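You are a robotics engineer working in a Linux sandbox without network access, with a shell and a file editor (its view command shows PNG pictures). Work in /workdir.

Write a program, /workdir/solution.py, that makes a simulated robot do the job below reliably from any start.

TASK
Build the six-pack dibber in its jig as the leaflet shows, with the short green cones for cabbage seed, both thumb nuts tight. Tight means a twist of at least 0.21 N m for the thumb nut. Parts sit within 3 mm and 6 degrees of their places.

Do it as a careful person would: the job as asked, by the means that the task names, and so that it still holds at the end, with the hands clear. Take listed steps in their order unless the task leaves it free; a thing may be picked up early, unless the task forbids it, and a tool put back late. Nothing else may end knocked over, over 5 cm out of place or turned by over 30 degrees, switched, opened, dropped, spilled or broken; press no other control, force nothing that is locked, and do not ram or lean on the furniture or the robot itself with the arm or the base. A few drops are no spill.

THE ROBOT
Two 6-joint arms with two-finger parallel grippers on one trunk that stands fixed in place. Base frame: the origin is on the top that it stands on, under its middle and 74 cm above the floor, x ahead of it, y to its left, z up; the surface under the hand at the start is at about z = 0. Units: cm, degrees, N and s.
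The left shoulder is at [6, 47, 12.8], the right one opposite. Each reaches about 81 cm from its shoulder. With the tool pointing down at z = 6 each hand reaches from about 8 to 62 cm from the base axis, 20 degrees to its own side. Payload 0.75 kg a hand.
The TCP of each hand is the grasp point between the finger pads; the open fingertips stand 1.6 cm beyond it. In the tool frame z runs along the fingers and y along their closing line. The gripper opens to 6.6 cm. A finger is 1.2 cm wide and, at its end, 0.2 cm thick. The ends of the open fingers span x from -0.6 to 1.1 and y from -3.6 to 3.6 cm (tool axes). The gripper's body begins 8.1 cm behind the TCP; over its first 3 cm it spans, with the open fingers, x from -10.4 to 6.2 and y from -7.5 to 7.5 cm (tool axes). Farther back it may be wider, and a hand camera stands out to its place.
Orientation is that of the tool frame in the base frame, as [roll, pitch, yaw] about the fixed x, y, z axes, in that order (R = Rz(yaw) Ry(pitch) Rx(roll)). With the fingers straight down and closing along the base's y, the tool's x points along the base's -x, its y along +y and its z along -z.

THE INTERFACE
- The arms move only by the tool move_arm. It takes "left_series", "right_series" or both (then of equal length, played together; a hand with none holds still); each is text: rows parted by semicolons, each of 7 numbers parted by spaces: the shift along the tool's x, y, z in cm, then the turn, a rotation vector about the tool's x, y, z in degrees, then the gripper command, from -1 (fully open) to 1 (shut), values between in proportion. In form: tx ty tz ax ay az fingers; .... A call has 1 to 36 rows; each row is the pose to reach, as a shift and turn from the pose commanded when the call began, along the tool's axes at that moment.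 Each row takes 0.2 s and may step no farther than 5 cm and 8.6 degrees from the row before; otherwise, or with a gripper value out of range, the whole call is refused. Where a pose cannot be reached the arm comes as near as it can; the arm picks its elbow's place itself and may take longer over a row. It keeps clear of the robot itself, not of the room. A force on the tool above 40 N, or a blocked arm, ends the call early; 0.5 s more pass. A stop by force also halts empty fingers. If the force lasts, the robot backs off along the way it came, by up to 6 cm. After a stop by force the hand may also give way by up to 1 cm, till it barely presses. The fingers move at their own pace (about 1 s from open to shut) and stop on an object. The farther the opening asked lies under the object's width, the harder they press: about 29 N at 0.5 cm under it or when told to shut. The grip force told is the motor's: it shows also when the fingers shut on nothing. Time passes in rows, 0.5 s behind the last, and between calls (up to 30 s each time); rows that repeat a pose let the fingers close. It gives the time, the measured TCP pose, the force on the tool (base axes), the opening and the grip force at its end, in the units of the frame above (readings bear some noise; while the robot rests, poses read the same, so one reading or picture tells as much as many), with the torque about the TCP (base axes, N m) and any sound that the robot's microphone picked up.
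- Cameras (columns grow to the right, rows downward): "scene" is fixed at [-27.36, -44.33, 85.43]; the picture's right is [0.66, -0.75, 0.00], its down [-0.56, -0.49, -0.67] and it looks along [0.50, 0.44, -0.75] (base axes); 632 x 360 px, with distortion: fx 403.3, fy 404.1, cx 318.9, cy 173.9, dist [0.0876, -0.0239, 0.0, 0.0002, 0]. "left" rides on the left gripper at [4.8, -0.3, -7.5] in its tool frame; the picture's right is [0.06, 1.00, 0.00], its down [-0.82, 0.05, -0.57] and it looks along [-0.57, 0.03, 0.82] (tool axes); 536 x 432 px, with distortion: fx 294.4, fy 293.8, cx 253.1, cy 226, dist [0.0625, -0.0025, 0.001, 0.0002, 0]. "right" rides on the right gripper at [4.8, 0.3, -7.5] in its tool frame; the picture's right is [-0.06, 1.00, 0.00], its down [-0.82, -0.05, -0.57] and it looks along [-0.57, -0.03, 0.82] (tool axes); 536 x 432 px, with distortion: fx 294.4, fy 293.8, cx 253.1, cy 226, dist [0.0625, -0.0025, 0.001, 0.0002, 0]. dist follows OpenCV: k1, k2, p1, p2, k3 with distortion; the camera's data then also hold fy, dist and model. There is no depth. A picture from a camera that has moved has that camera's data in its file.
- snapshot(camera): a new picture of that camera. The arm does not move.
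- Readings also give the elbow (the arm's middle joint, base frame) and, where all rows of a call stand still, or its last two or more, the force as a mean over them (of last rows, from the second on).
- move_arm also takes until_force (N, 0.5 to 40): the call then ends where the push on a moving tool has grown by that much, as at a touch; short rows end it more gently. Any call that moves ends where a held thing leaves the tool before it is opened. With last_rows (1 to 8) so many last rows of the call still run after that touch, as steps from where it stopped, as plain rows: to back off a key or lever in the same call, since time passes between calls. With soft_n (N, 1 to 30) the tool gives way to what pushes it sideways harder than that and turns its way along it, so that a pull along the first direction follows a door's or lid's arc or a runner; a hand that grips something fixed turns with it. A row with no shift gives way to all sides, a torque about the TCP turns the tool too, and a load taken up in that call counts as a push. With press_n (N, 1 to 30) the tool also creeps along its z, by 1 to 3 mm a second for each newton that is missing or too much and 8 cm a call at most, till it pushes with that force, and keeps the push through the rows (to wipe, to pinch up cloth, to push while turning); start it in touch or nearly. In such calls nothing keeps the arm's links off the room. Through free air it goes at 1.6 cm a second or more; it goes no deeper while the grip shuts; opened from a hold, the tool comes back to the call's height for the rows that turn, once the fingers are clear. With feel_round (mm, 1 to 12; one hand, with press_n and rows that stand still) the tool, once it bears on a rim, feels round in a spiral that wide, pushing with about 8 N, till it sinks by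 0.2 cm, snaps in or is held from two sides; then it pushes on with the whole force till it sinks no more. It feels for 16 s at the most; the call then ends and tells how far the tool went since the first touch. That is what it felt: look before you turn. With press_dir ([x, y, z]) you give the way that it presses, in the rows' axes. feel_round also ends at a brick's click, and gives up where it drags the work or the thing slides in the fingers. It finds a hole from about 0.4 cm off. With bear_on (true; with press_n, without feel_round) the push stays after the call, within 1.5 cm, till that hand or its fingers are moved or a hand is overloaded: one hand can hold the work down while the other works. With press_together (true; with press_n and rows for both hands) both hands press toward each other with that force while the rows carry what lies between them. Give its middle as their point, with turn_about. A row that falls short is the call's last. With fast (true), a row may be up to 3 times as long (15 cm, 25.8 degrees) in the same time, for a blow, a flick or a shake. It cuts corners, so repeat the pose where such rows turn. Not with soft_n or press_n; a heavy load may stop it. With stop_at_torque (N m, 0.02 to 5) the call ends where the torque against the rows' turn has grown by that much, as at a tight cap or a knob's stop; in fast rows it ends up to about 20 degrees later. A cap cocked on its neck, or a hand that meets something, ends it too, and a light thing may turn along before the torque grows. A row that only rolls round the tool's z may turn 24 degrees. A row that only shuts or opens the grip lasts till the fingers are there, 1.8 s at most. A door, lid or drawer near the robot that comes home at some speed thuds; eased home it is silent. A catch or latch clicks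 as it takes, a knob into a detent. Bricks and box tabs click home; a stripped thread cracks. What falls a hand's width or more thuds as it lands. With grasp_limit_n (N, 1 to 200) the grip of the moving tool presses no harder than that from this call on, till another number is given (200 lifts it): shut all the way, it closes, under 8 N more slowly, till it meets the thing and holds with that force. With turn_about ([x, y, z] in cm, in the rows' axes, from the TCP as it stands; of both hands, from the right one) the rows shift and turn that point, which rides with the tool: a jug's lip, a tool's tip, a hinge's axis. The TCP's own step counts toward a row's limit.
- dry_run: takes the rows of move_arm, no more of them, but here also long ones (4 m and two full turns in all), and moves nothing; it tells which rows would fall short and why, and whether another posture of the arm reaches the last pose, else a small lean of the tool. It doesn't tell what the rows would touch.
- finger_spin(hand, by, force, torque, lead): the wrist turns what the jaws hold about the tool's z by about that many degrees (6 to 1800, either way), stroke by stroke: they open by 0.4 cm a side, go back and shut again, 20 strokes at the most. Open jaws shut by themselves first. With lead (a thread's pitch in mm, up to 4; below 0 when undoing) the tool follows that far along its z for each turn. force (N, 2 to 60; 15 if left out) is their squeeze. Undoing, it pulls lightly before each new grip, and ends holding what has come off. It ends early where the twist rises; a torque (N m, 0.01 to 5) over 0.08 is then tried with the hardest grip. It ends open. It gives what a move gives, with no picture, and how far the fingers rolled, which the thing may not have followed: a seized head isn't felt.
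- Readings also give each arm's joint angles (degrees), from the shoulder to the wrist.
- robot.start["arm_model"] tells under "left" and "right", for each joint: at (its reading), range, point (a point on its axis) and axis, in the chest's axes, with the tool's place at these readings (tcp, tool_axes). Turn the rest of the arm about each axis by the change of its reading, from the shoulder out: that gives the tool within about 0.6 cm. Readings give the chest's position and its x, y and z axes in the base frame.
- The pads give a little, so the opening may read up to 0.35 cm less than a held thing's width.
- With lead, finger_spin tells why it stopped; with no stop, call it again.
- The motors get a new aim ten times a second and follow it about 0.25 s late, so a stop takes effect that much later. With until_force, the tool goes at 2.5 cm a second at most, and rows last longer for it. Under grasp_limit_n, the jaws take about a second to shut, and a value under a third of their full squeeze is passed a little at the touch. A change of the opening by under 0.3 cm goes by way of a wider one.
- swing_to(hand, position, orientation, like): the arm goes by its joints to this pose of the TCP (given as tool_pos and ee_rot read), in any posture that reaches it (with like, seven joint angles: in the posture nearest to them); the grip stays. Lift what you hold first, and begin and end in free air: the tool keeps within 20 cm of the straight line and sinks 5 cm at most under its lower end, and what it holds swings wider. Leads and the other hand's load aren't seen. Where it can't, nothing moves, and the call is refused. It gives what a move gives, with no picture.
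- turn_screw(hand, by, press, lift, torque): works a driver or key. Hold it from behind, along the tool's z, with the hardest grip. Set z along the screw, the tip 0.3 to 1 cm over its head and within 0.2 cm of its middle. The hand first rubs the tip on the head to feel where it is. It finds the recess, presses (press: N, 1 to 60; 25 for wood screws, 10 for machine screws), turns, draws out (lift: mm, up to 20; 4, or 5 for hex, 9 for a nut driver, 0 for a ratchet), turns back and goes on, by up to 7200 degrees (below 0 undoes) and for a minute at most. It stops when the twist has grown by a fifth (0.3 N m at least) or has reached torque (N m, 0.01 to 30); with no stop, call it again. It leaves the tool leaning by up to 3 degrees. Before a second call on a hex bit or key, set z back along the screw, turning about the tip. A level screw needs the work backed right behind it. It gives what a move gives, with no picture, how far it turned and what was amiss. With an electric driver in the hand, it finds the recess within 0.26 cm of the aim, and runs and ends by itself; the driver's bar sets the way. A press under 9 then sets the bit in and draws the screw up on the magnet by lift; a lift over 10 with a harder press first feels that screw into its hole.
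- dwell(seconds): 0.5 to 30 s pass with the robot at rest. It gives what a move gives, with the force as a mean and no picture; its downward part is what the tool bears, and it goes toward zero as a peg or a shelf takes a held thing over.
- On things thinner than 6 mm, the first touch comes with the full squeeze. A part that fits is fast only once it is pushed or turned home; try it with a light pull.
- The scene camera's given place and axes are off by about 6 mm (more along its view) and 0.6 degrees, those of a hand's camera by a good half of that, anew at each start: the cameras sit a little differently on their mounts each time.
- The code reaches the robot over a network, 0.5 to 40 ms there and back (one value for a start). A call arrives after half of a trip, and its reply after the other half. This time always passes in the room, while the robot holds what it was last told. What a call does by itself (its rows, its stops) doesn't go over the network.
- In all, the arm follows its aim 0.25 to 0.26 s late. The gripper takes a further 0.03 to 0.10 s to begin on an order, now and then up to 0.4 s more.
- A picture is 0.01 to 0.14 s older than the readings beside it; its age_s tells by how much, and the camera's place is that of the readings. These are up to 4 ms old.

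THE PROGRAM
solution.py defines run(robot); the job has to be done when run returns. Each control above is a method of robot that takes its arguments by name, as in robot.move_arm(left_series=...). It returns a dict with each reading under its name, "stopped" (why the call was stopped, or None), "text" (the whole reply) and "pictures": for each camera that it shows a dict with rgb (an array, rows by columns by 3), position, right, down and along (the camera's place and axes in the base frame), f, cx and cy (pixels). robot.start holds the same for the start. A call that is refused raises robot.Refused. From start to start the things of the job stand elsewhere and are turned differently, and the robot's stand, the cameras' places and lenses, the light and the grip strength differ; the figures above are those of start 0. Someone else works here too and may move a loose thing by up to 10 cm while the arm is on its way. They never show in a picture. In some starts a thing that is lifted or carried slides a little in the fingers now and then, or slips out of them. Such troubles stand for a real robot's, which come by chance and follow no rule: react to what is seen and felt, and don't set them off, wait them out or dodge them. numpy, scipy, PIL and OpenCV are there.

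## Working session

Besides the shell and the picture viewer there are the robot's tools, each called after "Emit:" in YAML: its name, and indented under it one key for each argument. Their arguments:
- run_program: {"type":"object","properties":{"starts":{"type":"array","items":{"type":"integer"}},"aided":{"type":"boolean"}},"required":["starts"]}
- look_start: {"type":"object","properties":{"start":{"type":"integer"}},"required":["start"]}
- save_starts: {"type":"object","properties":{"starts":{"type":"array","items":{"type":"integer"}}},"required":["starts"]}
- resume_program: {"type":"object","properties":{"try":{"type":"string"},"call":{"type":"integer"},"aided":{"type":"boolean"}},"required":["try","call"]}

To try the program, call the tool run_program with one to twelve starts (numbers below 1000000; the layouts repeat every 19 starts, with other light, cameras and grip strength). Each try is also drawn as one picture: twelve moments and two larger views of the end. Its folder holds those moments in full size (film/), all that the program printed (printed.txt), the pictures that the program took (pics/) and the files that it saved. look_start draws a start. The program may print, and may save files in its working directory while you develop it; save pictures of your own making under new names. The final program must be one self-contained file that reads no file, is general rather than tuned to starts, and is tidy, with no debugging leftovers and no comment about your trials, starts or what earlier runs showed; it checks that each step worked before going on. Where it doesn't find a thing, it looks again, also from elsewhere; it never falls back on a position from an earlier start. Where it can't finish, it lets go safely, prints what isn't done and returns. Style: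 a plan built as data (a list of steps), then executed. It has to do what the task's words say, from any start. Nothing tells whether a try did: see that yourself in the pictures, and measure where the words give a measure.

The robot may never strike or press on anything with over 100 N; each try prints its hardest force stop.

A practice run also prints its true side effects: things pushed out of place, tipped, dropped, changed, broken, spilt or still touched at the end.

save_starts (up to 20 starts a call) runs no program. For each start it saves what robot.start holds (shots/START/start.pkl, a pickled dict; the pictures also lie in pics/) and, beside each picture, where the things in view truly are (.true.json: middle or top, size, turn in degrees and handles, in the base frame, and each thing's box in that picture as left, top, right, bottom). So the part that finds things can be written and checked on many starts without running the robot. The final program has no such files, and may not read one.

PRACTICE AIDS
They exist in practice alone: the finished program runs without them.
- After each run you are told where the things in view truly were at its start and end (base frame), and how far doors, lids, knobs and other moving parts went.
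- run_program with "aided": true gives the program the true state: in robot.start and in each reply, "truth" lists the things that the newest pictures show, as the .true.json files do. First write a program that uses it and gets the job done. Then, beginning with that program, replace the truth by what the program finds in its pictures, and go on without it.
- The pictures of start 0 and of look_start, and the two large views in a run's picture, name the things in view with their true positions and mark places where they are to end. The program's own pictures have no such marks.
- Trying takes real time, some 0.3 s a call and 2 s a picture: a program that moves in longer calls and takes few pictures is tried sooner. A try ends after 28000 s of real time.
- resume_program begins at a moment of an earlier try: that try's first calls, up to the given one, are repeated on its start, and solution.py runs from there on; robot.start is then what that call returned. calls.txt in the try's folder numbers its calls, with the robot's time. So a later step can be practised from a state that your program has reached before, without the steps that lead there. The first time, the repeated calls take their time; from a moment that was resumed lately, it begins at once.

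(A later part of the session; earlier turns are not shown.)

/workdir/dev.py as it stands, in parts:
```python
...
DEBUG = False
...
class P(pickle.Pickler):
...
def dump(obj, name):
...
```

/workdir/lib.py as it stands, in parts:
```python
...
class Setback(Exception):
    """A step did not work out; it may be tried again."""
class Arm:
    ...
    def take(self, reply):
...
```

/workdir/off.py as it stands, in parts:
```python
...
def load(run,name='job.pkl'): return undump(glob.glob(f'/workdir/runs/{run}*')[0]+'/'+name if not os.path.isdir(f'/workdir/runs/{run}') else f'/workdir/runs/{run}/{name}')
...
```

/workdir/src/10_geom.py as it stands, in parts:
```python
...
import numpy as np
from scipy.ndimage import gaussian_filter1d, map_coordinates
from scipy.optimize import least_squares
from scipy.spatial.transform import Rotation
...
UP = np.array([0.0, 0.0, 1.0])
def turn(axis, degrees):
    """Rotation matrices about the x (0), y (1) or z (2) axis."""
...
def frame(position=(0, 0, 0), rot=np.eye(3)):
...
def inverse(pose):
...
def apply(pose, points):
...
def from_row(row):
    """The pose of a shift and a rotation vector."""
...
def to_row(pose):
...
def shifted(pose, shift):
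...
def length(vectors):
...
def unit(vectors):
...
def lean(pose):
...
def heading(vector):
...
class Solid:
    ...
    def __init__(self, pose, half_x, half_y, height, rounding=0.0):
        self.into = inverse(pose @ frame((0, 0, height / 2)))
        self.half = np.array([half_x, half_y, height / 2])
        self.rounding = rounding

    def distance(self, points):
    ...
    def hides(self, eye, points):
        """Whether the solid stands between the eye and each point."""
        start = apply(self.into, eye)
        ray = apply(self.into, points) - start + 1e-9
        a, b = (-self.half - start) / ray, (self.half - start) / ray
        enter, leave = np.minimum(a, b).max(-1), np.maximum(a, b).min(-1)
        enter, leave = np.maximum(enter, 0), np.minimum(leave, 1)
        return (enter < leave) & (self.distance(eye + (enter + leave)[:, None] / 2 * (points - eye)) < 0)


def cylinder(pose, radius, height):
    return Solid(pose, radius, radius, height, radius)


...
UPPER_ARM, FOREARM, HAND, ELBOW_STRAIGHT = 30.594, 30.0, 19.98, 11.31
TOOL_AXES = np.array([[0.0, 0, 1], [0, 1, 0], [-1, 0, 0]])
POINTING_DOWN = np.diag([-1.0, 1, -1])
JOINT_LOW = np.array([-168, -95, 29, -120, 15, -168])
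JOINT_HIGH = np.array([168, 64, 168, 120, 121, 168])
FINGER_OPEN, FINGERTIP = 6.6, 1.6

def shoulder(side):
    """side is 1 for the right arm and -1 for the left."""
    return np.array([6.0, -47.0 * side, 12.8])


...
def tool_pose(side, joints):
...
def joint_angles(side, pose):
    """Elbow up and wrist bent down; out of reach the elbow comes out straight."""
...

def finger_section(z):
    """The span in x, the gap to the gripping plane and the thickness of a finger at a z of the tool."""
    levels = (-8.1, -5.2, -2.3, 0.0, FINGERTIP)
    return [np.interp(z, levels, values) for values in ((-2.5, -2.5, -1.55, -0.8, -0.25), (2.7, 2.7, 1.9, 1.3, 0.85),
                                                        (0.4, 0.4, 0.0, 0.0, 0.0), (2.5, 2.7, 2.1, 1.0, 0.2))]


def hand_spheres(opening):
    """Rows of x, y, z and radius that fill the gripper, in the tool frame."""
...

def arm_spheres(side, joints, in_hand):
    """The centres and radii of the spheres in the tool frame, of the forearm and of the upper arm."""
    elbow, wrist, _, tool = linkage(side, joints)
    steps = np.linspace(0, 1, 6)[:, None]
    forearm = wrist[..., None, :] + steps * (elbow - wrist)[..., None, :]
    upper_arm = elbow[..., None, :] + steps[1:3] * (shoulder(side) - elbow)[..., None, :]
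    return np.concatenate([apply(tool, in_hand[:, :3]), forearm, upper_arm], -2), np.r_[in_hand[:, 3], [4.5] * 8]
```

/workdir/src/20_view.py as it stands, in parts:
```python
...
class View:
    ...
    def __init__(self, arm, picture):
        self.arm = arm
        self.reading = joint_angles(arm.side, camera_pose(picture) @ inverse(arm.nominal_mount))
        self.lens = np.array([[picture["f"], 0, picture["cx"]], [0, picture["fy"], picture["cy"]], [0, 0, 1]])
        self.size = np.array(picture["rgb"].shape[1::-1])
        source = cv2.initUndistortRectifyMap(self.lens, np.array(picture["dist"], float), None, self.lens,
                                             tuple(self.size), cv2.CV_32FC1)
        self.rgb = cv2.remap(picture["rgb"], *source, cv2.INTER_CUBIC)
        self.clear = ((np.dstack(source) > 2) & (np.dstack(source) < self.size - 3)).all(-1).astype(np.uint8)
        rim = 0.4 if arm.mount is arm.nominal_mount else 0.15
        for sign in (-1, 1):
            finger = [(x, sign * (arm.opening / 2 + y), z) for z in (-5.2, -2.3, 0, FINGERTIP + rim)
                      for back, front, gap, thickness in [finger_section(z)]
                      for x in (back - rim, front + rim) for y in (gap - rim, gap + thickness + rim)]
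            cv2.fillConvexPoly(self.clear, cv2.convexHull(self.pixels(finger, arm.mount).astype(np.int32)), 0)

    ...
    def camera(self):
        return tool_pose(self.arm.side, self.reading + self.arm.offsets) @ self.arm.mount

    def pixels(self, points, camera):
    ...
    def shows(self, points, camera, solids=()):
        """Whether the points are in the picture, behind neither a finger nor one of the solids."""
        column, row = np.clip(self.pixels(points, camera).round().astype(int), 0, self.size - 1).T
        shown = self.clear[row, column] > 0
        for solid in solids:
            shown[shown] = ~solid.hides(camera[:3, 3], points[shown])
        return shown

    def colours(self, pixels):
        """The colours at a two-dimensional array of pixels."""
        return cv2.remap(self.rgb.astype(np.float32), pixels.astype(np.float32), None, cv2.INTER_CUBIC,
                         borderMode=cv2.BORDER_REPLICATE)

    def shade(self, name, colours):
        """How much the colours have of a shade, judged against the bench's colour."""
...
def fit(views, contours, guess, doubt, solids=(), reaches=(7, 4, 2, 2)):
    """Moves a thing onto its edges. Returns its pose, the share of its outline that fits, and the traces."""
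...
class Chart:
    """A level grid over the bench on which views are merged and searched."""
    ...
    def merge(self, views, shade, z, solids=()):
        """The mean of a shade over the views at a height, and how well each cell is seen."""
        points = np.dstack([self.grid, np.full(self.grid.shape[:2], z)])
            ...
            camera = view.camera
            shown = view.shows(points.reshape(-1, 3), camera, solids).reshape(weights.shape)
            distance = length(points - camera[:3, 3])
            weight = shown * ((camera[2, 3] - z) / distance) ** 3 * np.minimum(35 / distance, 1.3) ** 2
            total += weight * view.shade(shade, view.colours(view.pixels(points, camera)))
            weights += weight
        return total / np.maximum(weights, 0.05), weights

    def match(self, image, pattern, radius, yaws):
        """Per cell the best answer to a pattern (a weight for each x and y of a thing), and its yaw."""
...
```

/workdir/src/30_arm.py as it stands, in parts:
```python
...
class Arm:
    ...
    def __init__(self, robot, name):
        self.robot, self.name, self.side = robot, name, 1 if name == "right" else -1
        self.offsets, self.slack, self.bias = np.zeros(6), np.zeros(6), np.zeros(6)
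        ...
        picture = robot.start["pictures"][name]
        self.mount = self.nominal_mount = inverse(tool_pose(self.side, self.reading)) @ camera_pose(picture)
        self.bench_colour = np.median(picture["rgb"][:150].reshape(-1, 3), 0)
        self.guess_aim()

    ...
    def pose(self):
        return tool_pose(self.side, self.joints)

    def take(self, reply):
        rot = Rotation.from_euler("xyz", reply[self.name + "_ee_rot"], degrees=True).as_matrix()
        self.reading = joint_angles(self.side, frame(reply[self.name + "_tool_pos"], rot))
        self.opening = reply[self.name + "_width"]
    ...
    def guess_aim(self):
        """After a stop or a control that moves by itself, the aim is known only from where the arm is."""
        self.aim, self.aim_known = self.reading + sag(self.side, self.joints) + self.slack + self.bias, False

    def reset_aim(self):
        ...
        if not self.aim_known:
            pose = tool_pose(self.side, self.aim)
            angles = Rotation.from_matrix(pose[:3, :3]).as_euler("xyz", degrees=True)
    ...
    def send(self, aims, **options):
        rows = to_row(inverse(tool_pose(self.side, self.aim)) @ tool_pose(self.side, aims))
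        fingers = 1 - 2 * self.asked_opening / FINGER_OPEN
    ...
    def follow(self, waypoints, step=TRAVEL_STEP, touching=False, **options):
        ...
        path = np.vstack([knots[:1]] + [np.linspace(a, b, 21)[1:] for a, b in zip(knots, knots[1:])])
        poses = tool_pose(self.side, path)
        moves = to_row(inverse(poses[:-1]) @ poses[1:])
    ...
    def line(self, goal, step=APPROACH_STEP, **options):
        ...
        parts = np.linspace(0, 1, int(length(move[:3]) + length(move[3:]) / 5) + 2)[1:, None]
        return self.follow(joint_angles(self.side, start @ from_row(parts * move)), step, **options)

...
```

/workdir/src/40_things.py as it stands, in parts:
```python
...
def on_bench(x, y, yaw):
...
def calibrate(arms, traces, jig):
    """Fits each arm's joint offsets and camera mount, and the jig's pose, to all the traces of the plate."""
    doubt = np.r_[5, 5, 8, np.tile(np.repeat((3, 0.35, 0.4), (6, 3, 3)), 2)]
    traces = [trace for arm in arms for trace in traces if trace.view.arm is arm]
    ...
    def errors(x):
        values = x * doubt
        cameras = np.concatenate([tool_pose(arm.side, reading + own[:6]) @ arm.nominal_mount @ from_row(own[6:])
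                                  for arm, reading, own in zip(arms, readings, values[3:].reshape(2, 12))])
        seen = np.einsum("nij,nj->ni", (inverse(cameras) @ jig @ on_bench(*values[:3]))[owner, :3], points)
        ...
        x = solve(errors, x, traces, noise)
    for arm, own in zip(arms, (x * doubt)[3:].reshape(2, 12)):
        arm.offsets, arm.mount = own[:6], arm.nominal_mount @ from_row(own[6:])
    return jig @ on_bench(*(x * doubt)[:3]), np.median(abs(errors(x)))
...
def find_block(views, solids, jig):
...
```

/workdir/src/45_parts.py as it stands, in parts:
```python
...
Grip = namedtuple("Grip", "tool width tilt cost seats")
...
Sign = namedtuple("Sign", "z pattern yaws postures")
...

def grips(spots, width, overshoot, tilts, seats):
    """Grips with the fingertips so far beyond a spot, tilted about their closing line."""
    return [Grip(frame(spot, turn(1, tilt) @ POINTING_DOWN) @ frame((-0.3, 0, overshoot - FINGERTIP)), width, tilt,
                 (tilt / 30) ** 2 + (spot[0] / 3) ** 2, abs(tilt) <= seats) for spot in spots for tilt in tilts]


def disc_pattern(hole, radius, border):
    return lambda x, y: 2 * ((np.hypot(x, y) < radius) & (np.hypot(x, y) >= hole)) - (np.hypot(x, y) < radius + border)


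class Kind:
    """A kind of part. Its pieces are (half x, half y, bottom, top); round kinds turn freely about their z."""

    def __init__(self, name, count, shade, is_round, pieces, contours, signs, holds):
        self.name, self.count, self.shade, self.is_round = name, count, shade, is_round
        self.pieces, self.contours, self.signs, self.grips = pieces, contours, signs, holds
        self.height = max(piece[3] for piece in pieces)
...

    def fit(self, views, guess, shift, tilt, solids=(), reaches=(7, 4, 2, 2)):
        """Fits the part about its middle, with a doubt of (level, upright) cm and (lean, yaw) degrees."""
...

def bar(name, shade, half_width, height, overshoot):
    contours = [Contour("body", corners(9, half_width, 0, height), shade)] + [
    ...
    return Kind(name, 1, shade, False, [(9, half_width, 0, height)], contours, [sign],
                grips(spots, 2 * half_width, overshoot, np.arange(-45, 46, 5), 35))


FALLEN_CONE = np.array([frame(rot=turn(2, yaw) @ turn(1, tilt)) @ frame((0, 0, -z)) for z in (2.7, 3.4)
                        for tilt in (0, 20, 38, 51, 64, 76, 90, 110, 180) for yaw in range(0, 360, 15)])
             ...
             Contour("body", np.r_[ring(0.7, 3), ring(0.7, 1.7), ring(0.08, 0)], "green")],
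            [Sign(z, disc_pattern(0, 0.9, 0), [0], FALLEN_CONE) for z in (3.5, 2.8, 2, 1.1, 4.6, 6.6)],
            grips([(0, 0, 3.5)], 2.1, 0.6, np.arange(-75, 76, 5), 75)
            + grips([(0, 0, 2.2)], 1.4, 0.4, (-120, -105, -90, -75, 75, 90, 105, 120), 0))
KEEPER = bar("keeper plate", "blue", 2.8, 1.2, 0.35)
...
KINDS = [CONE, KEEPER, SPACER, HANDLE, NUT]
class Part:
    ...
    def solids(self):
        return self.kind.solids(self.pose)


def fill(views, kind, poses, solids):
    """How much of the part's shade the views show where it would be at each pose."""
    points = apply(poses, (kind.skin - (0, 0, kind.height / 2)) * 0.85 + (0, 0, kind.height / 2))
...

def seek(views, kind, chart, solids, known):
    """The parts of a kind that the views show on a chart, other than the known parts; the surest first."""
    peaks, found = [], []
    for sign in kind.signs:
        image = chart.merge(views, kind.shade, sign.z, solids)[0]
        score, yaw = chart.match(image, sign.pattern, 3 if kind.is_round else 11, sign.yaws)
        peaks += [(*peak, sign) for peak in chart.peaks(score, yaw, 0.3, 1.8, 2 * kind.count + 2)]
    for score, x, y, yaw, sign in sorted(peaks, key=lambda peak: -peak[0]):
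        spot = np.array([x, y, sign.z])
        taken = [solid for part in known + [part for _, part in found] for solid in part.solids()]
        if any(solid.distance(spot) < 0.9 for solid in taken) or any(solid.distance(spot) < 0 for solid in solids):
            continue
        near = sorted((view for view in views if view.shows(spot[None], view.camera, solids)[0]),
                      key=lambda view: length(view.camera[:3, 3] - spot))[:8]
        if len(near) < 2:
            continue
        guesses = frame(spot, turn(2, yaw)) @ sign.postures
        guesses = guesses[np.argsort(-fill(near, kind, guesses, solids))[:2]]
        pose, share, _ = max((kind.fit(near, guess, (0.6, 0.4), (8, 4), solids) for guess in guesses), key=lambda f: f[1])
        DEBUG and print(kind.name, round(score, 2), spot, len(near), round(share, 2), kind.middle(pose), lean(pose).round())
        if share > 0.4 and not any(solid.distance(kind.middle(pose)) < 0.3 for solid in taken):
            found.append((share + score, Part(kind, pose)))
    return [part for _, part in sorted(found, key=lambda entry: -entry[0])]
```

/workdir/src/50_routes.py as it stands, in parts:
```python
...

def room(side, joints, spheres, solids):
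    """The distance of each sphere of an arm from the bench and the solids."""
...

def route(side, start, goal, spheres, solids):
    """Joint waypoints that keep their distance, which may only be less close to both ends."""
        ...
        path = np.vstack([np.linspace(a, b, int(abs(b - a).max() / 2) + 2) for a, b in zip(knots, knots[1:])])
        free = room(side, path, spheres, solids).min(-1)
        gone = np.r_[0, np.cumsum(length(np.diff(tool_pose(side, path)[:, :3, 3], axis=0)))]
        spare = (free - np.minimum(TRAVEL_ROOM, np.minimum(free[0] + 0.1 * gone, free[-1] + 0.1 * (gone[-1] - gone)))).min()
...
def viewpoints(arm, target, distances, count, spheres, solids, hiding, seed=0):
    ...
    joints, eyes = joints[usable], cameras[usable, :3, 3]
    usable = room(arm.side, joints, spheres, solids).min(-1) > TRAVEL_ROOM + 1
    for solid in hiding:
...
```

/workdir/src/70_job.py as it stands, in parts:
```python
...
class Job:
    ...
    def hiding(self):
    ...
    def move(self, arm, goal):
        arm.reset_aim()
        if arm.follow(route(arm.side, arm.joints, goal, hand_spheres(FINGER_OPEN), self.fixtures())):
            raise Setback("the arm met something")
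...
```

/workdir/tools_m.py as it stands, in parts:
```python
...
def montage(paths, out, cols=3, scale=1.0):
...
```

```bash
cd /workdir
python3 - <<'E'
import re
s=open('src/10_geom.py').read()
a=s.index('def shoulder(side)'); b=s.index('def finger_section(')
c=s.index('def arm_spheres(')
s=s[:a]+'''class Chain:
    """The kinematics of the right arm (side 1) or the left one (side -1), with its shoulder shifted."""

    def __init__(self, side, shift=(0, 0, 0)):
        self.side, self.shoulder = side, np.array([6.0, -47.0 * side, 12.8]) + shift

    def links(self, joints):
        """The elbow, the wrist and the tool's pose."""
        q = np.moveaxis(np.asarray(joints, float), -1, 0)
        swing = turn(2, self.side * q[0])
        elbow = self.shoulder + UPPER_ARM * (swing @ turn(1, q[1] + ELBOW_STRAIGHT - 90))[..., 0]
        forearm = swing @ turn(1, q[1] + q[2] - 90) @ turn(0, self.side * q[3])
        wrist = elbow + FOREARM * forearm[..., 0]
        rot = forearm @ turn(1, q[4]) @ turn(0, self.side * q[5]) @ TOOL_AXES
        return elbow, wrist, frame(wrist + HAND * rot[..., 2], rot)

    def pose(self, joints):
        return self.links(joints)[-1]

    def joints(self, pose):
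        """Elbow up and wrist bent down; out of reach the elbow comes out straight."""
        wrist = pose[..., :3, 3] - HAND * pose[..., :3, 2] - self.shoulder
        reach, swing = length(wrist), heading(wrist)
        bend = np.arccos(np.clip((reach ** 2 - UPPER_ARM ** 2 - FOREARM ** 2) / (2 * UPPER_ARM * FOREARM), -1, 1))
        rise = np.arcsin(wrist[..., 2] / reach) + np.arctan2(FOREARM * np.sin(bend), UPPER_ARM + FOREARM * np.cos(bend))
        lift, elbow = 90 - ELBOW_STRAIGHT - np.degrees(rise), np.degrees(bend) + ELBOW_STRAIGHT
        m = np.swapaxes(turn(2, swing) @ turn(1, lift + elbow - 90), -1, -2) @ pose[..., :3, :3] @ TOOL_AXES.T
        roll, spin = np.arctan2(m[..., 1, 0], -m[..., 2, 0]), np.arctan2(m[..., 0, 1], m[..., 0, 2])
        return np.stack([self.side * swing, lift, elbow, self.side * np.degrees(roll),
                         np.degrees(np.arccos(np.clip(m[..., 0, 0], -1, 1))), self.side * np.degrees(spin)], -1)

    def sag(self, joints):
        """By how much each joint's aim has to lead for the weight that it bears."""
        elbow, wrist, tool = self.links(joints)
        tcp, outward = tool[..., :3, 3], unit((wrist - self.shoulder) * (1, 1, 0))
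        out = [np.sum((point - self.shoulder) * outward, -1) / 100 for point in (elbow, wrist, tcp)]
        lead = np.zeros(np.shape(joints))
        lead[..., 1] = -2.02 * out[0] - 0.25 * out[1] - 1.21 * out[2]
        lead[..., 2] = 0.95 * (out[1] - out[0]) - 2.38 * (out[2] - out[0])
        lead[..., 3] = 0.025 * self.side * np.sum(np.cross(tcp - wrist, UP) * unit(wrist - elbow), -1)
        return lead

    def spheres(self, joints, in_hand):
        """The centres and radii of the spheres in the tool frame, of the forearm and of the upper arm."""
        elbow, wrist, tool = self.links(joints)
        steps = np.linspace(0, 1, 6)[:, None]
        forearm = wrist[..., None, :] + steps * (elbow - wrist)[..., None, :]
        upper_arm = elbow[..., None, :] + steps[1:3] * (self.shoulder - elbow)[..., None, :]
        return np.concatenate([apply(tool, in_hand[:, :3]), forearm, upper_arm], -2), np.r_[in_hand[:, 3], [4.5] * 8]


def within_limits(joints):
    return ((joints > JOINT_LOW) & (joints < JOINT_HIGH)).all(-1)


'''+s[b:c].rstrip()+'\n'
open('src/10_geom.py','w').write(s)

s=open('src/20_view.py').read()
s=s.replace('joint_angles(arm.side, camera_pose','arm.nominal.joints(camera_pose').replace('tool_pose(self.arm.side, self.reading','self.arm.chain.pose(self.reading')
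open('src/20_view.py','w').write(s)
s=open('src/30_arm.py').read()
s=s.replace('self.robot, self.name, self.side = robot, name, 1 if name == "right" else -1','self.robot, self.name = robot, name\n        self.chain = self.nominal = Chain(1 if name == "right" else -1)')
for a,b in [('tool_pose(self.side, self.reading)','self.nominal.pose(self.reading)'),('tool_pose(self.side, self.joints)','self.chain.pose(self.joints)'),('joint_angles(self.side, frame(','self.nominal.joints(frame('),('sag(self.side, ','self.chain.sag('),('tool_pose(self.side, self.aim)','self.nominal.pose(self.aim)'),('tool_pose(self.side, aims','self.nominal.pose(aims'),('tool_pose(self.side, path)','self.chain.pose(path)'),('joint_angles(self.side, start','self.chain.joints(start')]:
    assert a in s,a; s=s.replace(a,b)
open('src/30_arm.py','w').write(s)
s=open('src/40_things.py').read()
s=s.replace('np.tile(np.repeat((3, 0.35, 0.4), (6, 3, 3)), 2)','np.tile(np.repeat((3, 0.4, 0.35, 0.4), (6, 3, 3, 3)), 2)')
s=s.replace('''[tool_pose(arm.side, reading + own[:6]) @ arm.nominal_mount @ from_row(own[6:])
                                  for arm, reading, own in zip(arms, readings, values[3:].reshape(2, 12))])''','''[
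            shifted(arm.nominal.pose(reading + own[:6]), own[6:9]) @ arm.nominal_mount @ from_row(own[9:])
            for arm, reading, own in zip(arms, readings, values[3:].reshape(2, -1))])''')
s=s.replace('''.reshape(2, 12)):
        arm.offsets, arm.mount = own[:6], arm.nominal_mount @ from_row(own[6:])''','''.reshape(2, -1)):
        arm.offsets, arm.chain = own[:6], Chain(arm.nominal.side, own[6:9])
        arm.mount = arm.nominal_mount @ from_row(own[9:])''').replace("joint offsets and camera mount,","joint offsets, shoulder and camera mount,")
open('src/40_things.py','w').write(s)
s=open('src/50_routes.py').read()
for a,b in [('def room(side,','def room(chain,'),('arm_spheres(side, ','chain.spheres('),('def route(side,','def route(chain,'),('room(side, path','room(chain, path'),('tool_pose(side, path)','chain.pose(path)'),('joint_angles(arm.side, ','arm.chain.joints('),('room(arm.side,','room(arm.chain,')]:
    assert a in s,a; s=s.replace(a,b)
open('src/50_routes.py','w').write(s)
s=open('src/70_job.py').read().replace('route(arm.side,','route(arm.chain,'); open('src/70_job.py','w').write(s)
s=open('off.py').read()
s+='''
def old(run):
    j=load(run)
    for a in j.arms:
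        if not hasattr(a,'nominal'): a.chain=a.nominal=Chain(a.side)
    j.jig,m=calibrate(j.arms,j.plate_traces,j.jig); j.block=None; j.block=find_block(j.views,j.hiding(),j.jig)
    return j
'''
open('off.py','w').write(s)
E
cat > t8.py <<'E'
from off import *
ims=[]
for r in ('007_start8','007_start3'):
    j=old(r); print(j.jig[:2,3],heading(j.jig[:3,0]))
    for a in j.arms:
        print(a.offsets,a.chain.shoulder-a.nominal.shoulder,to_row(inverse(a.nominal_mount)@a.mount))
        V=[v for v in j.views if v.arm is a]; im=np.median([v.rgb for v in V],0).astype(np.uint8); v=V[0]
        S=4; im=cv2.resize((255*(im[...,::-1]/255.)**.6).astype(np.uint8),None,fx=S,fy=S,interpolation=cv2.INTER_CUBIC); row=[]
        for s in(-1,1):
            for L in([[.85,0,1.6],[-.25,0,1.6],[-2.5,.4,-5.2]],[[.85,0,1.6],[.85,.2,1.6],[1.3,1,0],[1.9,2.1,-2.3]],[[.85,0,1.6],[1.3,0,0],[1.9,0,-2.3]]):
                u=v.pixels((np.array(L)+[0,3.3,0])*[1,s,1],a.mount); cv2.polylines(im,[(((u+.5)*S-.5)*16).astype(np.int32)],0,(0,0,255),1,cv2.LINE_AA,4)
            u=(v.pixels(np.array([.3,3.6*s,1.2]),a.mount)*S).astype(int); row.append(im[u[1]-130:u[1]+190,u[0]-190:u[0]+190])
        ims+=row
montage(ims,'v/a.png',4)
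E
python3 t8.py
```

```text
[25.51  0.2 ] 90.3756026131532
[ 0.04  0.03 -0.14 -1.48 -0.39  0.15] [ 0.01 -0.07  0.  ] [-0.54 -0.38  0.1  -0.24  0.05  0.11]
[ 0.61  0.43  0.15 -0.75 -2.67 -0.26] [-0.01  0.07  0.24] [-0.44  0.03 -0.43 -0.23 -0.12 -0.03]
[15.01 -4.96] 90.12552019724875
[-0.51 -0.01  0.19  1.59 -0.15  3.2 ] [0.   0.21 0.08] [ 0.14 -0.12 -0.52 -0.16  0.02 -0.07]
[-0.48 -0.01  0.32  1.98 -0.82 -1.14] [ 0.   -0.21  0.23] [-0.23  0.03 -0.36 -0.24  0.12  0.09]
```

View /workdir/v/a.png

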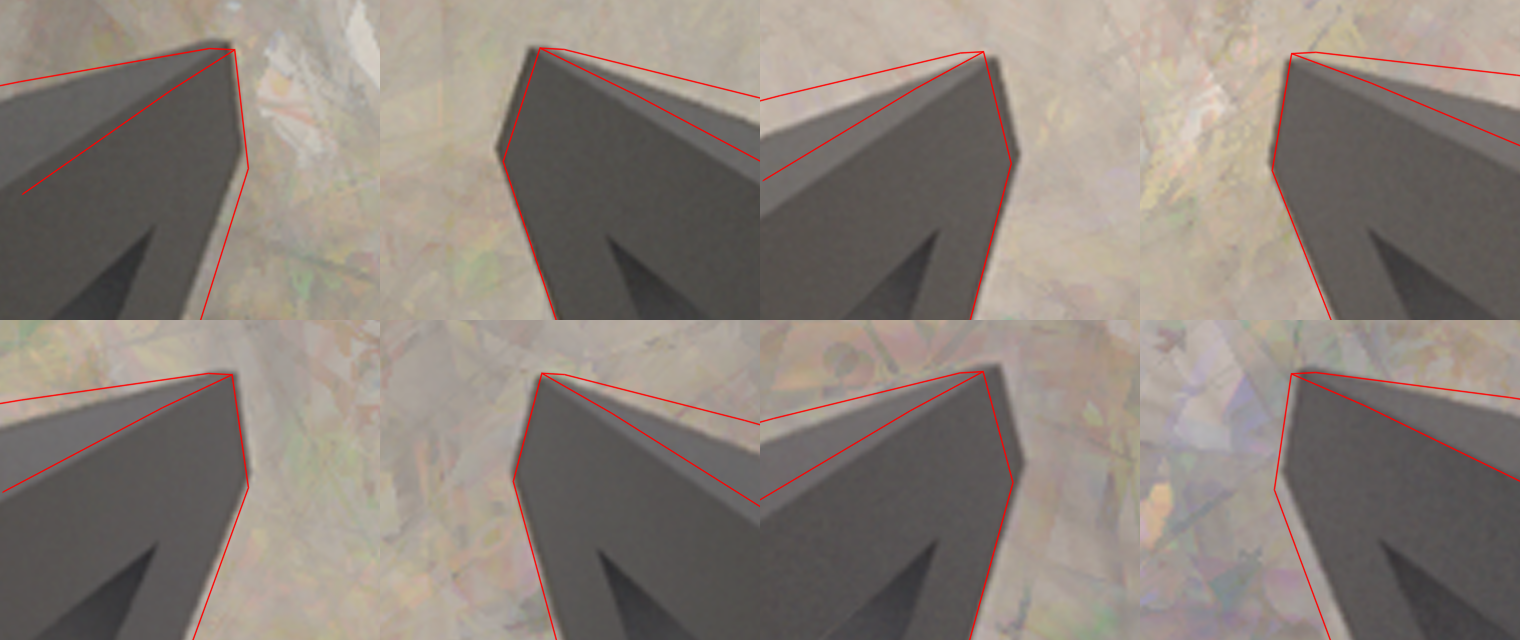

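```bash
cd /workdir && python3 - <<'E'
s=open('src/20_view.py').read()
s=s.replace('''cv2.remap(self.rgb.astype(np.float32), pixels.astype(np.float32), None, cv2.INTER_CUBIC,
                         borderMode=cv2.BORDER_REPLICATE)''','''cv2.remap(self.rgb, pixels.astype(np.float32), None, cv2.INTER_CUBIC).astype(np.float32)''')
a=s.index('            shown = view.shows(points.reshape(-1, 3), camera, solids).reshape(weights.shape)'); b=s.index('        return total / np.maximum(weights, 0.05)')
s=s[:a]+'''            shown = view.shows(points.reshape(-1, 3), camera, solids).reshape(weights.shape)
            distance = length(points[shown] - camera[:3, 3])
            weight = ((camera[2, 3] - z) / distance) ** 3 * np.minimum(35 / distance, 1.3) ** 2
            total[shown] += weight * view.shade(shade, view.colours(view.pixels(points, camera))[shown])
            weights[shown] += weight
'''+s[b:]
s=s.replace('''        for solid in solids:
            shown[shown] = ~solid.hides(camera[:3, 3], points[shown])
        return shown''','''        if solids and shown.any():
            inside = points[shown]
            shown[shown] = ~np.any([solid.hides(camera[:3, 3], inside) for solid in solids], 0)
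        return shown''')
open('src/20_view.py','w').write(s)
s=open('src/10_geom.py').read()
a=s.index('        start = apply(self.into, eye)'); b=s.index('def cylinder(')
s=s[:a]+'''        start, rays = apply(self.into, eye), self.into[:3, :3] @ (points - eye).T + 1e-9
        a, b = (-self.half - start)[:, None] / rays, (self.half - start)[:, None] / rays
        enter, leave = np.maximum(np.minimum(a, b).max(0), 0), np.minimum(np.maximum(a, b).min(0), 1)
        hidden = enter < leave
        if self.rounding and hidden.any():
            hidden[hidden] = self.distance(eye + (enter + leave)[hidden, None] / 2 * (points[hidden] - eye)) < 0
        return hidden


'''+s[b:]
s=s.replace('''        self.rounding = rounding
''','''        self.middle, self.rounding = apply(pose, (0, 0, height / 2)), rounding
''')
open('src/10_geom.py','w').write(s)

s=open('src/45_parts.py').read()
a=s.index('def grips('); b=s.index('def disc_pattern')
s=s[:a]+'''def grips(spots, width, overshoot, tilts, seats):
    """Grips with the fingertips so far beyond a spot, tilted about their closing line but reaching no lower."""
    holds = []
    for spot in spots:
        for tilt in tilts:
            rise = max(0, 0.55 * abs(np.sin(np.radians(tilt))) - overshoot * (1 - np.cos(np.radians(tilt))))
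            tool = frame(spot + rise * UP, turn(1, tilt) @ POINTING_DOWN) @ frame((-0.3, 0, overshoot - FINGERTIP))
            holds.append(Grip(tool, width, tilt, (tilt / 30) ** 2 + (spot[0] / 3) ** 2, abs(tilt) <= seats))
    return holds


'''+s[b:]
s=s.replace('''contours, signs, holds):
''','''contours, signs, holds, rests=(frame(),)):
''').replace('''self.signs, self.grips = pieces, contours, signs, holds''','''self.signs, self.grips, self.rests = pieces, contours, signs, holds, rests''')
a=s.index('    def fit(self, views'); b=s.index('def bar(')
s=s[:a]+'''    def fit(self, views, guess, doubt, solids=(), reaches=(7, 4, 2, 2)):
        """Fits the part, turning it about its middle. Returns its pose and the share of its outline that fits."""
        middle = frame((0, 0, self.height / 2))
        contours = [contour._replace(points=contour.points - middle[:3, 3]) for contour in self.contours]
        doubt = np.multiply(doubt, (1, 1, 1, 1, 1, not self.is_round))
        pose, share, _ = fit(views, contours, guess @ middle, doubt, solids, reaches)
        return pose @ inverse(middle), share

    def locate(self, views, guess, shift, solids):
        """Fits a part that is at rest; one that stands on the bench comes out upright."""
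        if lean(guess) > 0:
            guess, share = self.fit(views, guess, (shift, shift, shift, 6, 6, 4), solids)
            if lean(guess) > 14 or abs(self.middle(guess)[2] - self.height / 2) > 0.6:
                return levelled(guess) if self.is_round else guess, share
            guess = on_bench(*apply(guess, (0, 0, 0.8 * self.height))[:2], heading(guess[:3, 0]))
        return self.fit(views, guess, (shift, shift, 0.04, 0, 0, 3), solids)


def levelled(pose):
    """The same pose of a round thing, turned about its axis till its y is level."""
    return frame(pose[:3, 3], turn(2, heading(pose[:3, 2])) @ turn(1, lean(pose)))


'''+s[b:]
s=s.replace('np.arange(-45, 46, 5), 35))','np.arange(-45, 46, 5), 35), [on_bench(0, 0, yaw) for yaw in (0, 90)])')
s=s.replace('''(-120, -105, -90, -75, 75, 90, 105, 120), 0))''','''(-120, -105, -90, -75, 75, 90, 105, 120), 0),
            [on_bench(0, 0, yaw) @ frame((-2.5, 0, 0.22), turn(1, 76)) for yaw in range(0, 360, 45)])''')
s=s.replace('''[Sign(z, disc_pattern(0, 0.9, 0), [0], FALLEN_CONE) for z in (3.5, 2.8, 2, 1.1, 4.6, 6.6)],''','''[Sign(z, disc_pattern(0, 1.0, 0), [0], FALLEN_CONE) for z in (3.5, 2.3, 1.1, 6.6)],''')
a=s.index('def seek(')
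s=s[:a]+'''def seek(views, kind, chart, solids, known):
    """The parts of a kind that the views show on a chart, other than the known parts; the surest first."""
    peaks, found = [], []
    for sign in kind.signs:
        image = chart.merge(views, kind.shade, sign.z, solids)[0]
        score, yaw = chart.match(image, sign.pattern, 3 if kind.is_round else 11, sign.yaws)
        peaks += [(*peak, sign) for peak in chart.peaks(score, yaw, 0.35, 1.8, kind.count + 3)]
    for score, x, y, yaw, sign in sorted(peaks, key=lambda peak: -peak[0]):
        spot, others = np.array([x, y, sign.z]), known + [part for _, part in found]
        if any(part.distance(spot) < 1 for part in others) or any(solid.distance(spot) < 0 for solid in solids):
            continue
        about = [solid for solid in solids if solid.distance(spot) < 25]
        near = sorted((view for view in views if view.shows(spot[None], view.camera, about)[0]),
                      key=lambda view: length(view.camera[:3, 3] - spot))[:8]
        if len(near) < 2:
            continue
        guesses = frame(spot, turn(2, yaw)) @ sign.postures
        ranked = np.argsort(-fill(near, kind, guesses, about))
        pose, share = max((kind.locate(near, guesses[i], 0.5, about) for i in {0, *ranked[:2]}), key=lambda f: f[1])
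        DEBUG and print(kind.name, round(score, 2), spot, len(near), round(share, 2), kind.middle(pose), lean(pose).round())
        if share > 0.4 and not any(part.distance(kind.middle(pose)) < 0.5 for part in others):
            found.append((share + score + 0.03 * len(near), Part(kind, pose)))
    return [part for _, part in sorted(found, key=lambda entry: -entry[0])]
'''
s=s.replace('''        return self.kind.solids(self.pose)
''','''        return self.kind.solids(self.pose)

    def distance(self, point):
        return min(solid.distance(point) for solid in self.solids())
''')
s=s.replace("for z in (2.7, 3.4)","for z in (3.5, 2.7)")
open('src/45_parts.py','w').write(s)
E
cat > src/55_grasps.py <<'E'


# ---------------------------------------------------------------- choosing how to carry a part

LOOK_BACK, LIFT, PLAY, RELAY_COST = 7.0, 3.0, 1.0, 3.0
Goal = namedtuple("Goal", "pose hover drop seat")
Goal.__doc__ = "Where a part is to be, how high above it the way down begins and how high the part is let go."
Carry = namedtuple("Carry", "cost part arm grip take goal")
Carry.__doc__ = "The next move of a part: take is its present pose, turned about its axis to suit the grip."


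def strain(arm, tools, spheres, solids):
    """The cost of taking the tool through poses (first axis): infinite if out of reach or in collision."""
    joints = arm.chain.joints(tools)
    usable = (within_limits(joints) & (joints[..., 2] - arm.offsets[2] > 25)).all(0) & (np.ptp(joints, axis=0) < 45).all(-1)
    cost = np.full(usable.shape, np.inf)
    if usable.any():
        joints, spot = joints[:, usable], tools[0][usable][0, :3, 3]
        solids = [solid for solid in solids if solid.distance(spot) < 16 + 4 * solid.half[2]]
        need = np.r_[0.07 + 0.045 * (FINGERTIP - spheres[:, 2]), [2.0] * 8]
        spare = (room(arm.chain, joints, spheres, solids) / need).min((0, 2))
        excess = np.stack([(48 - joints[..., 2]) / 12, (joints[..., 2] - 150) / 12, (abs(joints[..., 3]) - 50) / 30,
                           (joints[..., 4] - 110) / 12, (35 - joints[..., 4]) / 12, (abs(joints[..., 5]) - 60) / 130])
        crowding = 2 * np.maximum(3.5 / np.maximum(spare, 1) - 1, 0)
        cost[usable] = np.where(spare > 1, crowding + (np.maximum(excess, 0).max(1) ** 2).sum(0), np.inf)
    return cost


def grip_costs(arms, kind, pose, rises, backs, solids):
    """For each arm, turn of the part and grip: the cost of being there, so much higher and so much farther back."""
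    tools = (pose @ kind.turns)[:, None] @ np.array([grip.tool for grip in kind.grips])
    tools = np.array([shifted(tools, rise * UP) for rise in rises] + [tools @ frame(-back * UP) for back in backs])
    widths, costs = np.array([grip.width for grip in kind.grips]), np.zeros((len(arms), *tools.shape[1:3]))
    for cost, arm in zip(costs, arms):
        for width in set(widths):
            cost[:, widths == width] = strain(arm, tools[:, :, widths == width], hand_spheres(width + PLAY), solids)
    return costs


def way_down(goal):
    return np.linspace(goal.drop, goal.hover, int((goal.hover - goal.drop) / 2.5) + 2)


def plan_carry(arms, parts, goals, solids, rests):
    """Shares out the goals among the parts and returns the best move to make now, if need be to one of the rests.

    solids(part) lists all that is in the way of that part; rests() lists free places on the bench.
    """
    kind = parts[0].kind
    own = np.array([grip.cost for grip in kind.grips])
    unfit = np.array([0 if grip.seats else np.inf for grip in kind.grips])

    def taking(pose, part):
        return grip_costs(arms, kind, pose, (0, LIFT), (LOOK_BACK / 3, LOOK_BACK), solids(part)) + own

    def putting(goal):
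        costs = grip_costs(arms, kind, goal.pose, way_down(goal), (), solids(parts[0] if len(parts) == 1 else None))
        return costs.min(1) + (0 if goal.seat is None else unfit)

    def table(takes, puts):
        return np.array([[(take.min(1) + put).min() for put in puts] for take in takes])

    takes, puts = [taking(part.pose, part) for part in parts], [putting(goal) for goal in goals]
    totals, stops = table(takes, puts)[:, None], list(goals)
    if totals[:, 0][linear_sum_assignment(np.minimum(totals[:, 0], 99))].max() > 2 * RELAY_COST:
        stops += rests()
        puts += [putting(rest) for rest in stops[len(goals):]]
        onward = table([taking(rest.pose, parts[0]) for rest in stops[len(goals):]], puts) + RELAY_COST
        if onward.size:
            direct, between = onward[:, :len(goals)], onward[:, len(goals):]
            remaining = np.minimum(direct, (between[:, :, None] + direct).min(1))
            totals = np.concatenate([totals, table(takes, puts[len(goals):])[:, :, None] + remaining], 1)
    p, g = min(zip(*linear_sum_assignment(np.minimum(totals.min(1), 99))), key=lambda pair: totals[pair[0], :, pair[1]].min())
    via = totals[p, :, g].argmin()
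    stop = len(goals) + via - 1 if via else g
    costs = takes[p] + puts[stop][:, None]
    a, t, h = np.unravel_index(costs.argmin(), costs.shape)
    if not np.isfinite(totals[p, via, g]):
        raise Setback(f"no hand can bring a {kind.name} to its place")
    return Carry(totals[p, via, g], parts[p], arms[a], kind.grips[h], parts[p].pose @ kind.turns[t], stops[stop])


def free_rests(kind, solids):
    """Places on the bench with room about them, where both hands can best reach."""
    spots = np.array([(x, y, 1) for x in range(8, 53, 2) for y in range(-30, 31, 2)], float)
    span = np.hypot(spots[:, 0] - 6, abs(spots[:, 1]) + 47)
    rests = []
    for rest in kind.rests:
        points = spots[:, None] + apply(rest, kind.spheres()[:, :3])
        free = np.min([solid.distance(points).min(1) for solid in solids], 0) - kind.spheres()[0, 3]
        merit = np.where(free > 1.5, np.minimum(free, 7) - 0.6 * np.maximum(span - 51, 0), -np.inf)
        for _ in range(2 if len(kind.rests) > 2 else 4):
            if np.isfinite(merit.max()):
                spot = spots[merit.argmax()]
                rests.append(Goal(shifted(rest, spot - UP), LIFT, 0.1, None))
                merit[length(spots - spot) < 12] = -np.inf
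    return rests
E
sed -i 's/^from scipy.optimize import least_squares/from scipy.optimize import linear_sum_assignment/; s/^from scipy.ndimage import gaussian_filter1d, map_coordinates/from scipy.ndimage import gaussian_filter1d/' src/10_geom.py
cat > t6.py <<'E'
from off import *
import off
off.DEBUG=True
for r in sys.argv[1:]:
    j=old(r); print('block',j.block[:3,3],heading(j.block[:3,0]))
    ch=Chart((-15,-58),(72,58)); j.parts=[]
    for k in KINDS:
        t=time.time(); P=seek(j.views,k,ch,j.hiding(),[]); print('  ->',len(P),round(time.time()-t,1)); j.parts+=P[:k.count]
    pickle.dump([(KINDS.index(p.kind),p.pose) for p in j.parts],open(f'/tmp/{r}.pkl','wb'))
E
python3 t6.py 007_start8 007_start3
```

```text
block [28.13 28.79  0.  ] 98.75055989340153
short cone 1.0 [14.75 29.25  3.5 ] 8 0.89 [14.82 29.29  2.03] 0.0
short cone 1.0 [32.   18.25  3.5 ] 8 0.89 [31.98 18.3   1.97] 0.0
short cone 1.0 [36.75 10.    3.5 ] 8 0.9 [36.83 10.15  1.97] 0.0
short cone 0.99 [21.25 14.5   3.5 ] 8 0.82 [21.31 14.36  1.95] 0.0
short cone 0.93 [32.  12.   2.3] 8 0.86 [32.92 11.88  1.26] 48.0
short cone 0.89 [ 23.5  -12.25   2.3 ] 8 0.47 [ 23.7  -12.21   0.63] 0.0
short cone 0.49 [ 21.5 -11.5   1.1] 8 0.41 [ 23.37 -12.32   2.22] 105.0
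short cone 0.48 [15.  30.   6.6] 8 0.87 [14.83 29.29  2.02] 0.0
short cone 0.46 [32.25 18.25  6.6 ] 8 0.86 [31.97 18.31  1.93] 0.0
short cone 0.4 [32.5 12.   6.6] 8 0.2 [31.76 11.96  2.73] 18.0
short cone 0.37 [20.75 14.25  6.6 ] 8 0.26 [21.48 14.29  3.03] 14.0
short cone 0.36 [36.75 10.5   6.6 ] 8 0.92 [36.84 10.17  1.94] 0.0
  -> 6 6.4
keeper plate 0.86 [ 18.5 -25.5   1.2] 7 0.92 [ 18.46 -25.43   0.56] 0.0
  -> 1 1.5
spacer 0.77 [ 27.5 -18.    4. ] 8 0.99 [ 27.44 -17.99   1.89] 0.0
spacer 0.77 [ 31.5 -34.5   4. ] 7 0.96 [ 31.51 -34.45   1.83] 0.0
  -> 2 1.0
handle 0.72 [ 36.   -11.25   2.  ] 8 0.86 [ 35.99 -11.24   0.96] 0.0
  -> 1 1.4
thumb nut 0.71 [ 32.75 -26.5    1.3 ] 7 0.84 [ 32.65 -26.53   0.74] 0.0
thumb nut 0.63 [-4.25 41.25  1.3 ] 2 0.23 [-3.96 41.91  0.96] 0.0
thumb nut 0.58 [  9.  -19.5   1.3] 8 0.81 [  8.75 -19.62   0.84] 0.0
thumb nut 0.46 [32.5   9.75  1.3 ] 8 0.3 [32.48  9.44  0.9 ] 0.0
  -> 2 1.3
block [12.96 22.03  0.  ] 89.98158416928204
short cone 1.0 [25.5 -5.5  3.5] 8 0.88 [25.37 -5.53  1.88] 0.0
short cone 1.0 [25.  16.   3.5] 8 0.91 [24.94 16.05  1.89] 0.0
short cone 1.0 [ 3.   21.75  3.5 ] 8 0.84 [ 3.04 21.72  1.93] 0.0
short cone 1.0 [ 6.  33.5  3.5] 4 0.84 [ 5.95 33.35  1.89] 0.0
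short cone 0.99 [4.25 8.5  3.5 ] 8 0.92 [4.28 8.4  1.96] 0.0
short cone 0.99 [-1.25 16.25  3.5 ] 8 0.91 [-1.23 16.17  1.98] 0.0
short cone 0.48 [4.75 8.5  6.6 ] 8 0.15 [4.8  8.69 5.06] 0.0
short cone 0.46 [ 7.   33.75  6.6 ] 5 0.44 [ 5.74 33.37  3.11] 19.0
short cone 0.44 [25.75 16.    6.6 ] 8 0.92 [24.94 16.04  1.89] 0.0
short cone 0.4 [ 2.5 22.   6.6] 6 0.85 [ 3.05 21.71  1.95] 0.0
short cone 0.39 [-1.5  16.75  6.6 ] 8 0.91 [-1.23 16.18  1.98] 0.0
  -> 6 5.8
keeper plate 0.88 [ 36.5  -36.75   1.2 ] 8 0.85 [ 36.52 -36.87   0.5 ] 0.0
  -> 1 1.3
spacer 0.86 [-7.25 -8.5   4.  ] 6 0.99 [-7.2  -8.49  1.99] 0.0
spacer 0.86 [  1.5  -13.25   4.  ] 8 0.98 [  1.51 -13.23   1.99] 0.0
  -> 2 0.9
handle 0.62 [ 13.25 -32.5    2.  ] 8 0.9 [ 13.13 -32.48   0.99] 0.0
  -> 1 1.5
thumb nut 0.61 [ 25.   -19.75   1.3 ] 8 0.85 [ 24.9  -19.58   0.75] 0.0
thumb nut 0.49 [ -4.25 -41.25   1.3 ] 4 0.06 [ -5.25 -42.07   0.91] 0.0
thumb nut 0.47 [25.5  4.   1.3] 8 0.68 [25.29  3.84  0.79] 0.0
thumb nut 0.36 [ 10.5  -37.25   1.3 ] 8 0.7 [  9.69 -38.32   0.98] 0.0
  -> 3 1.1
```

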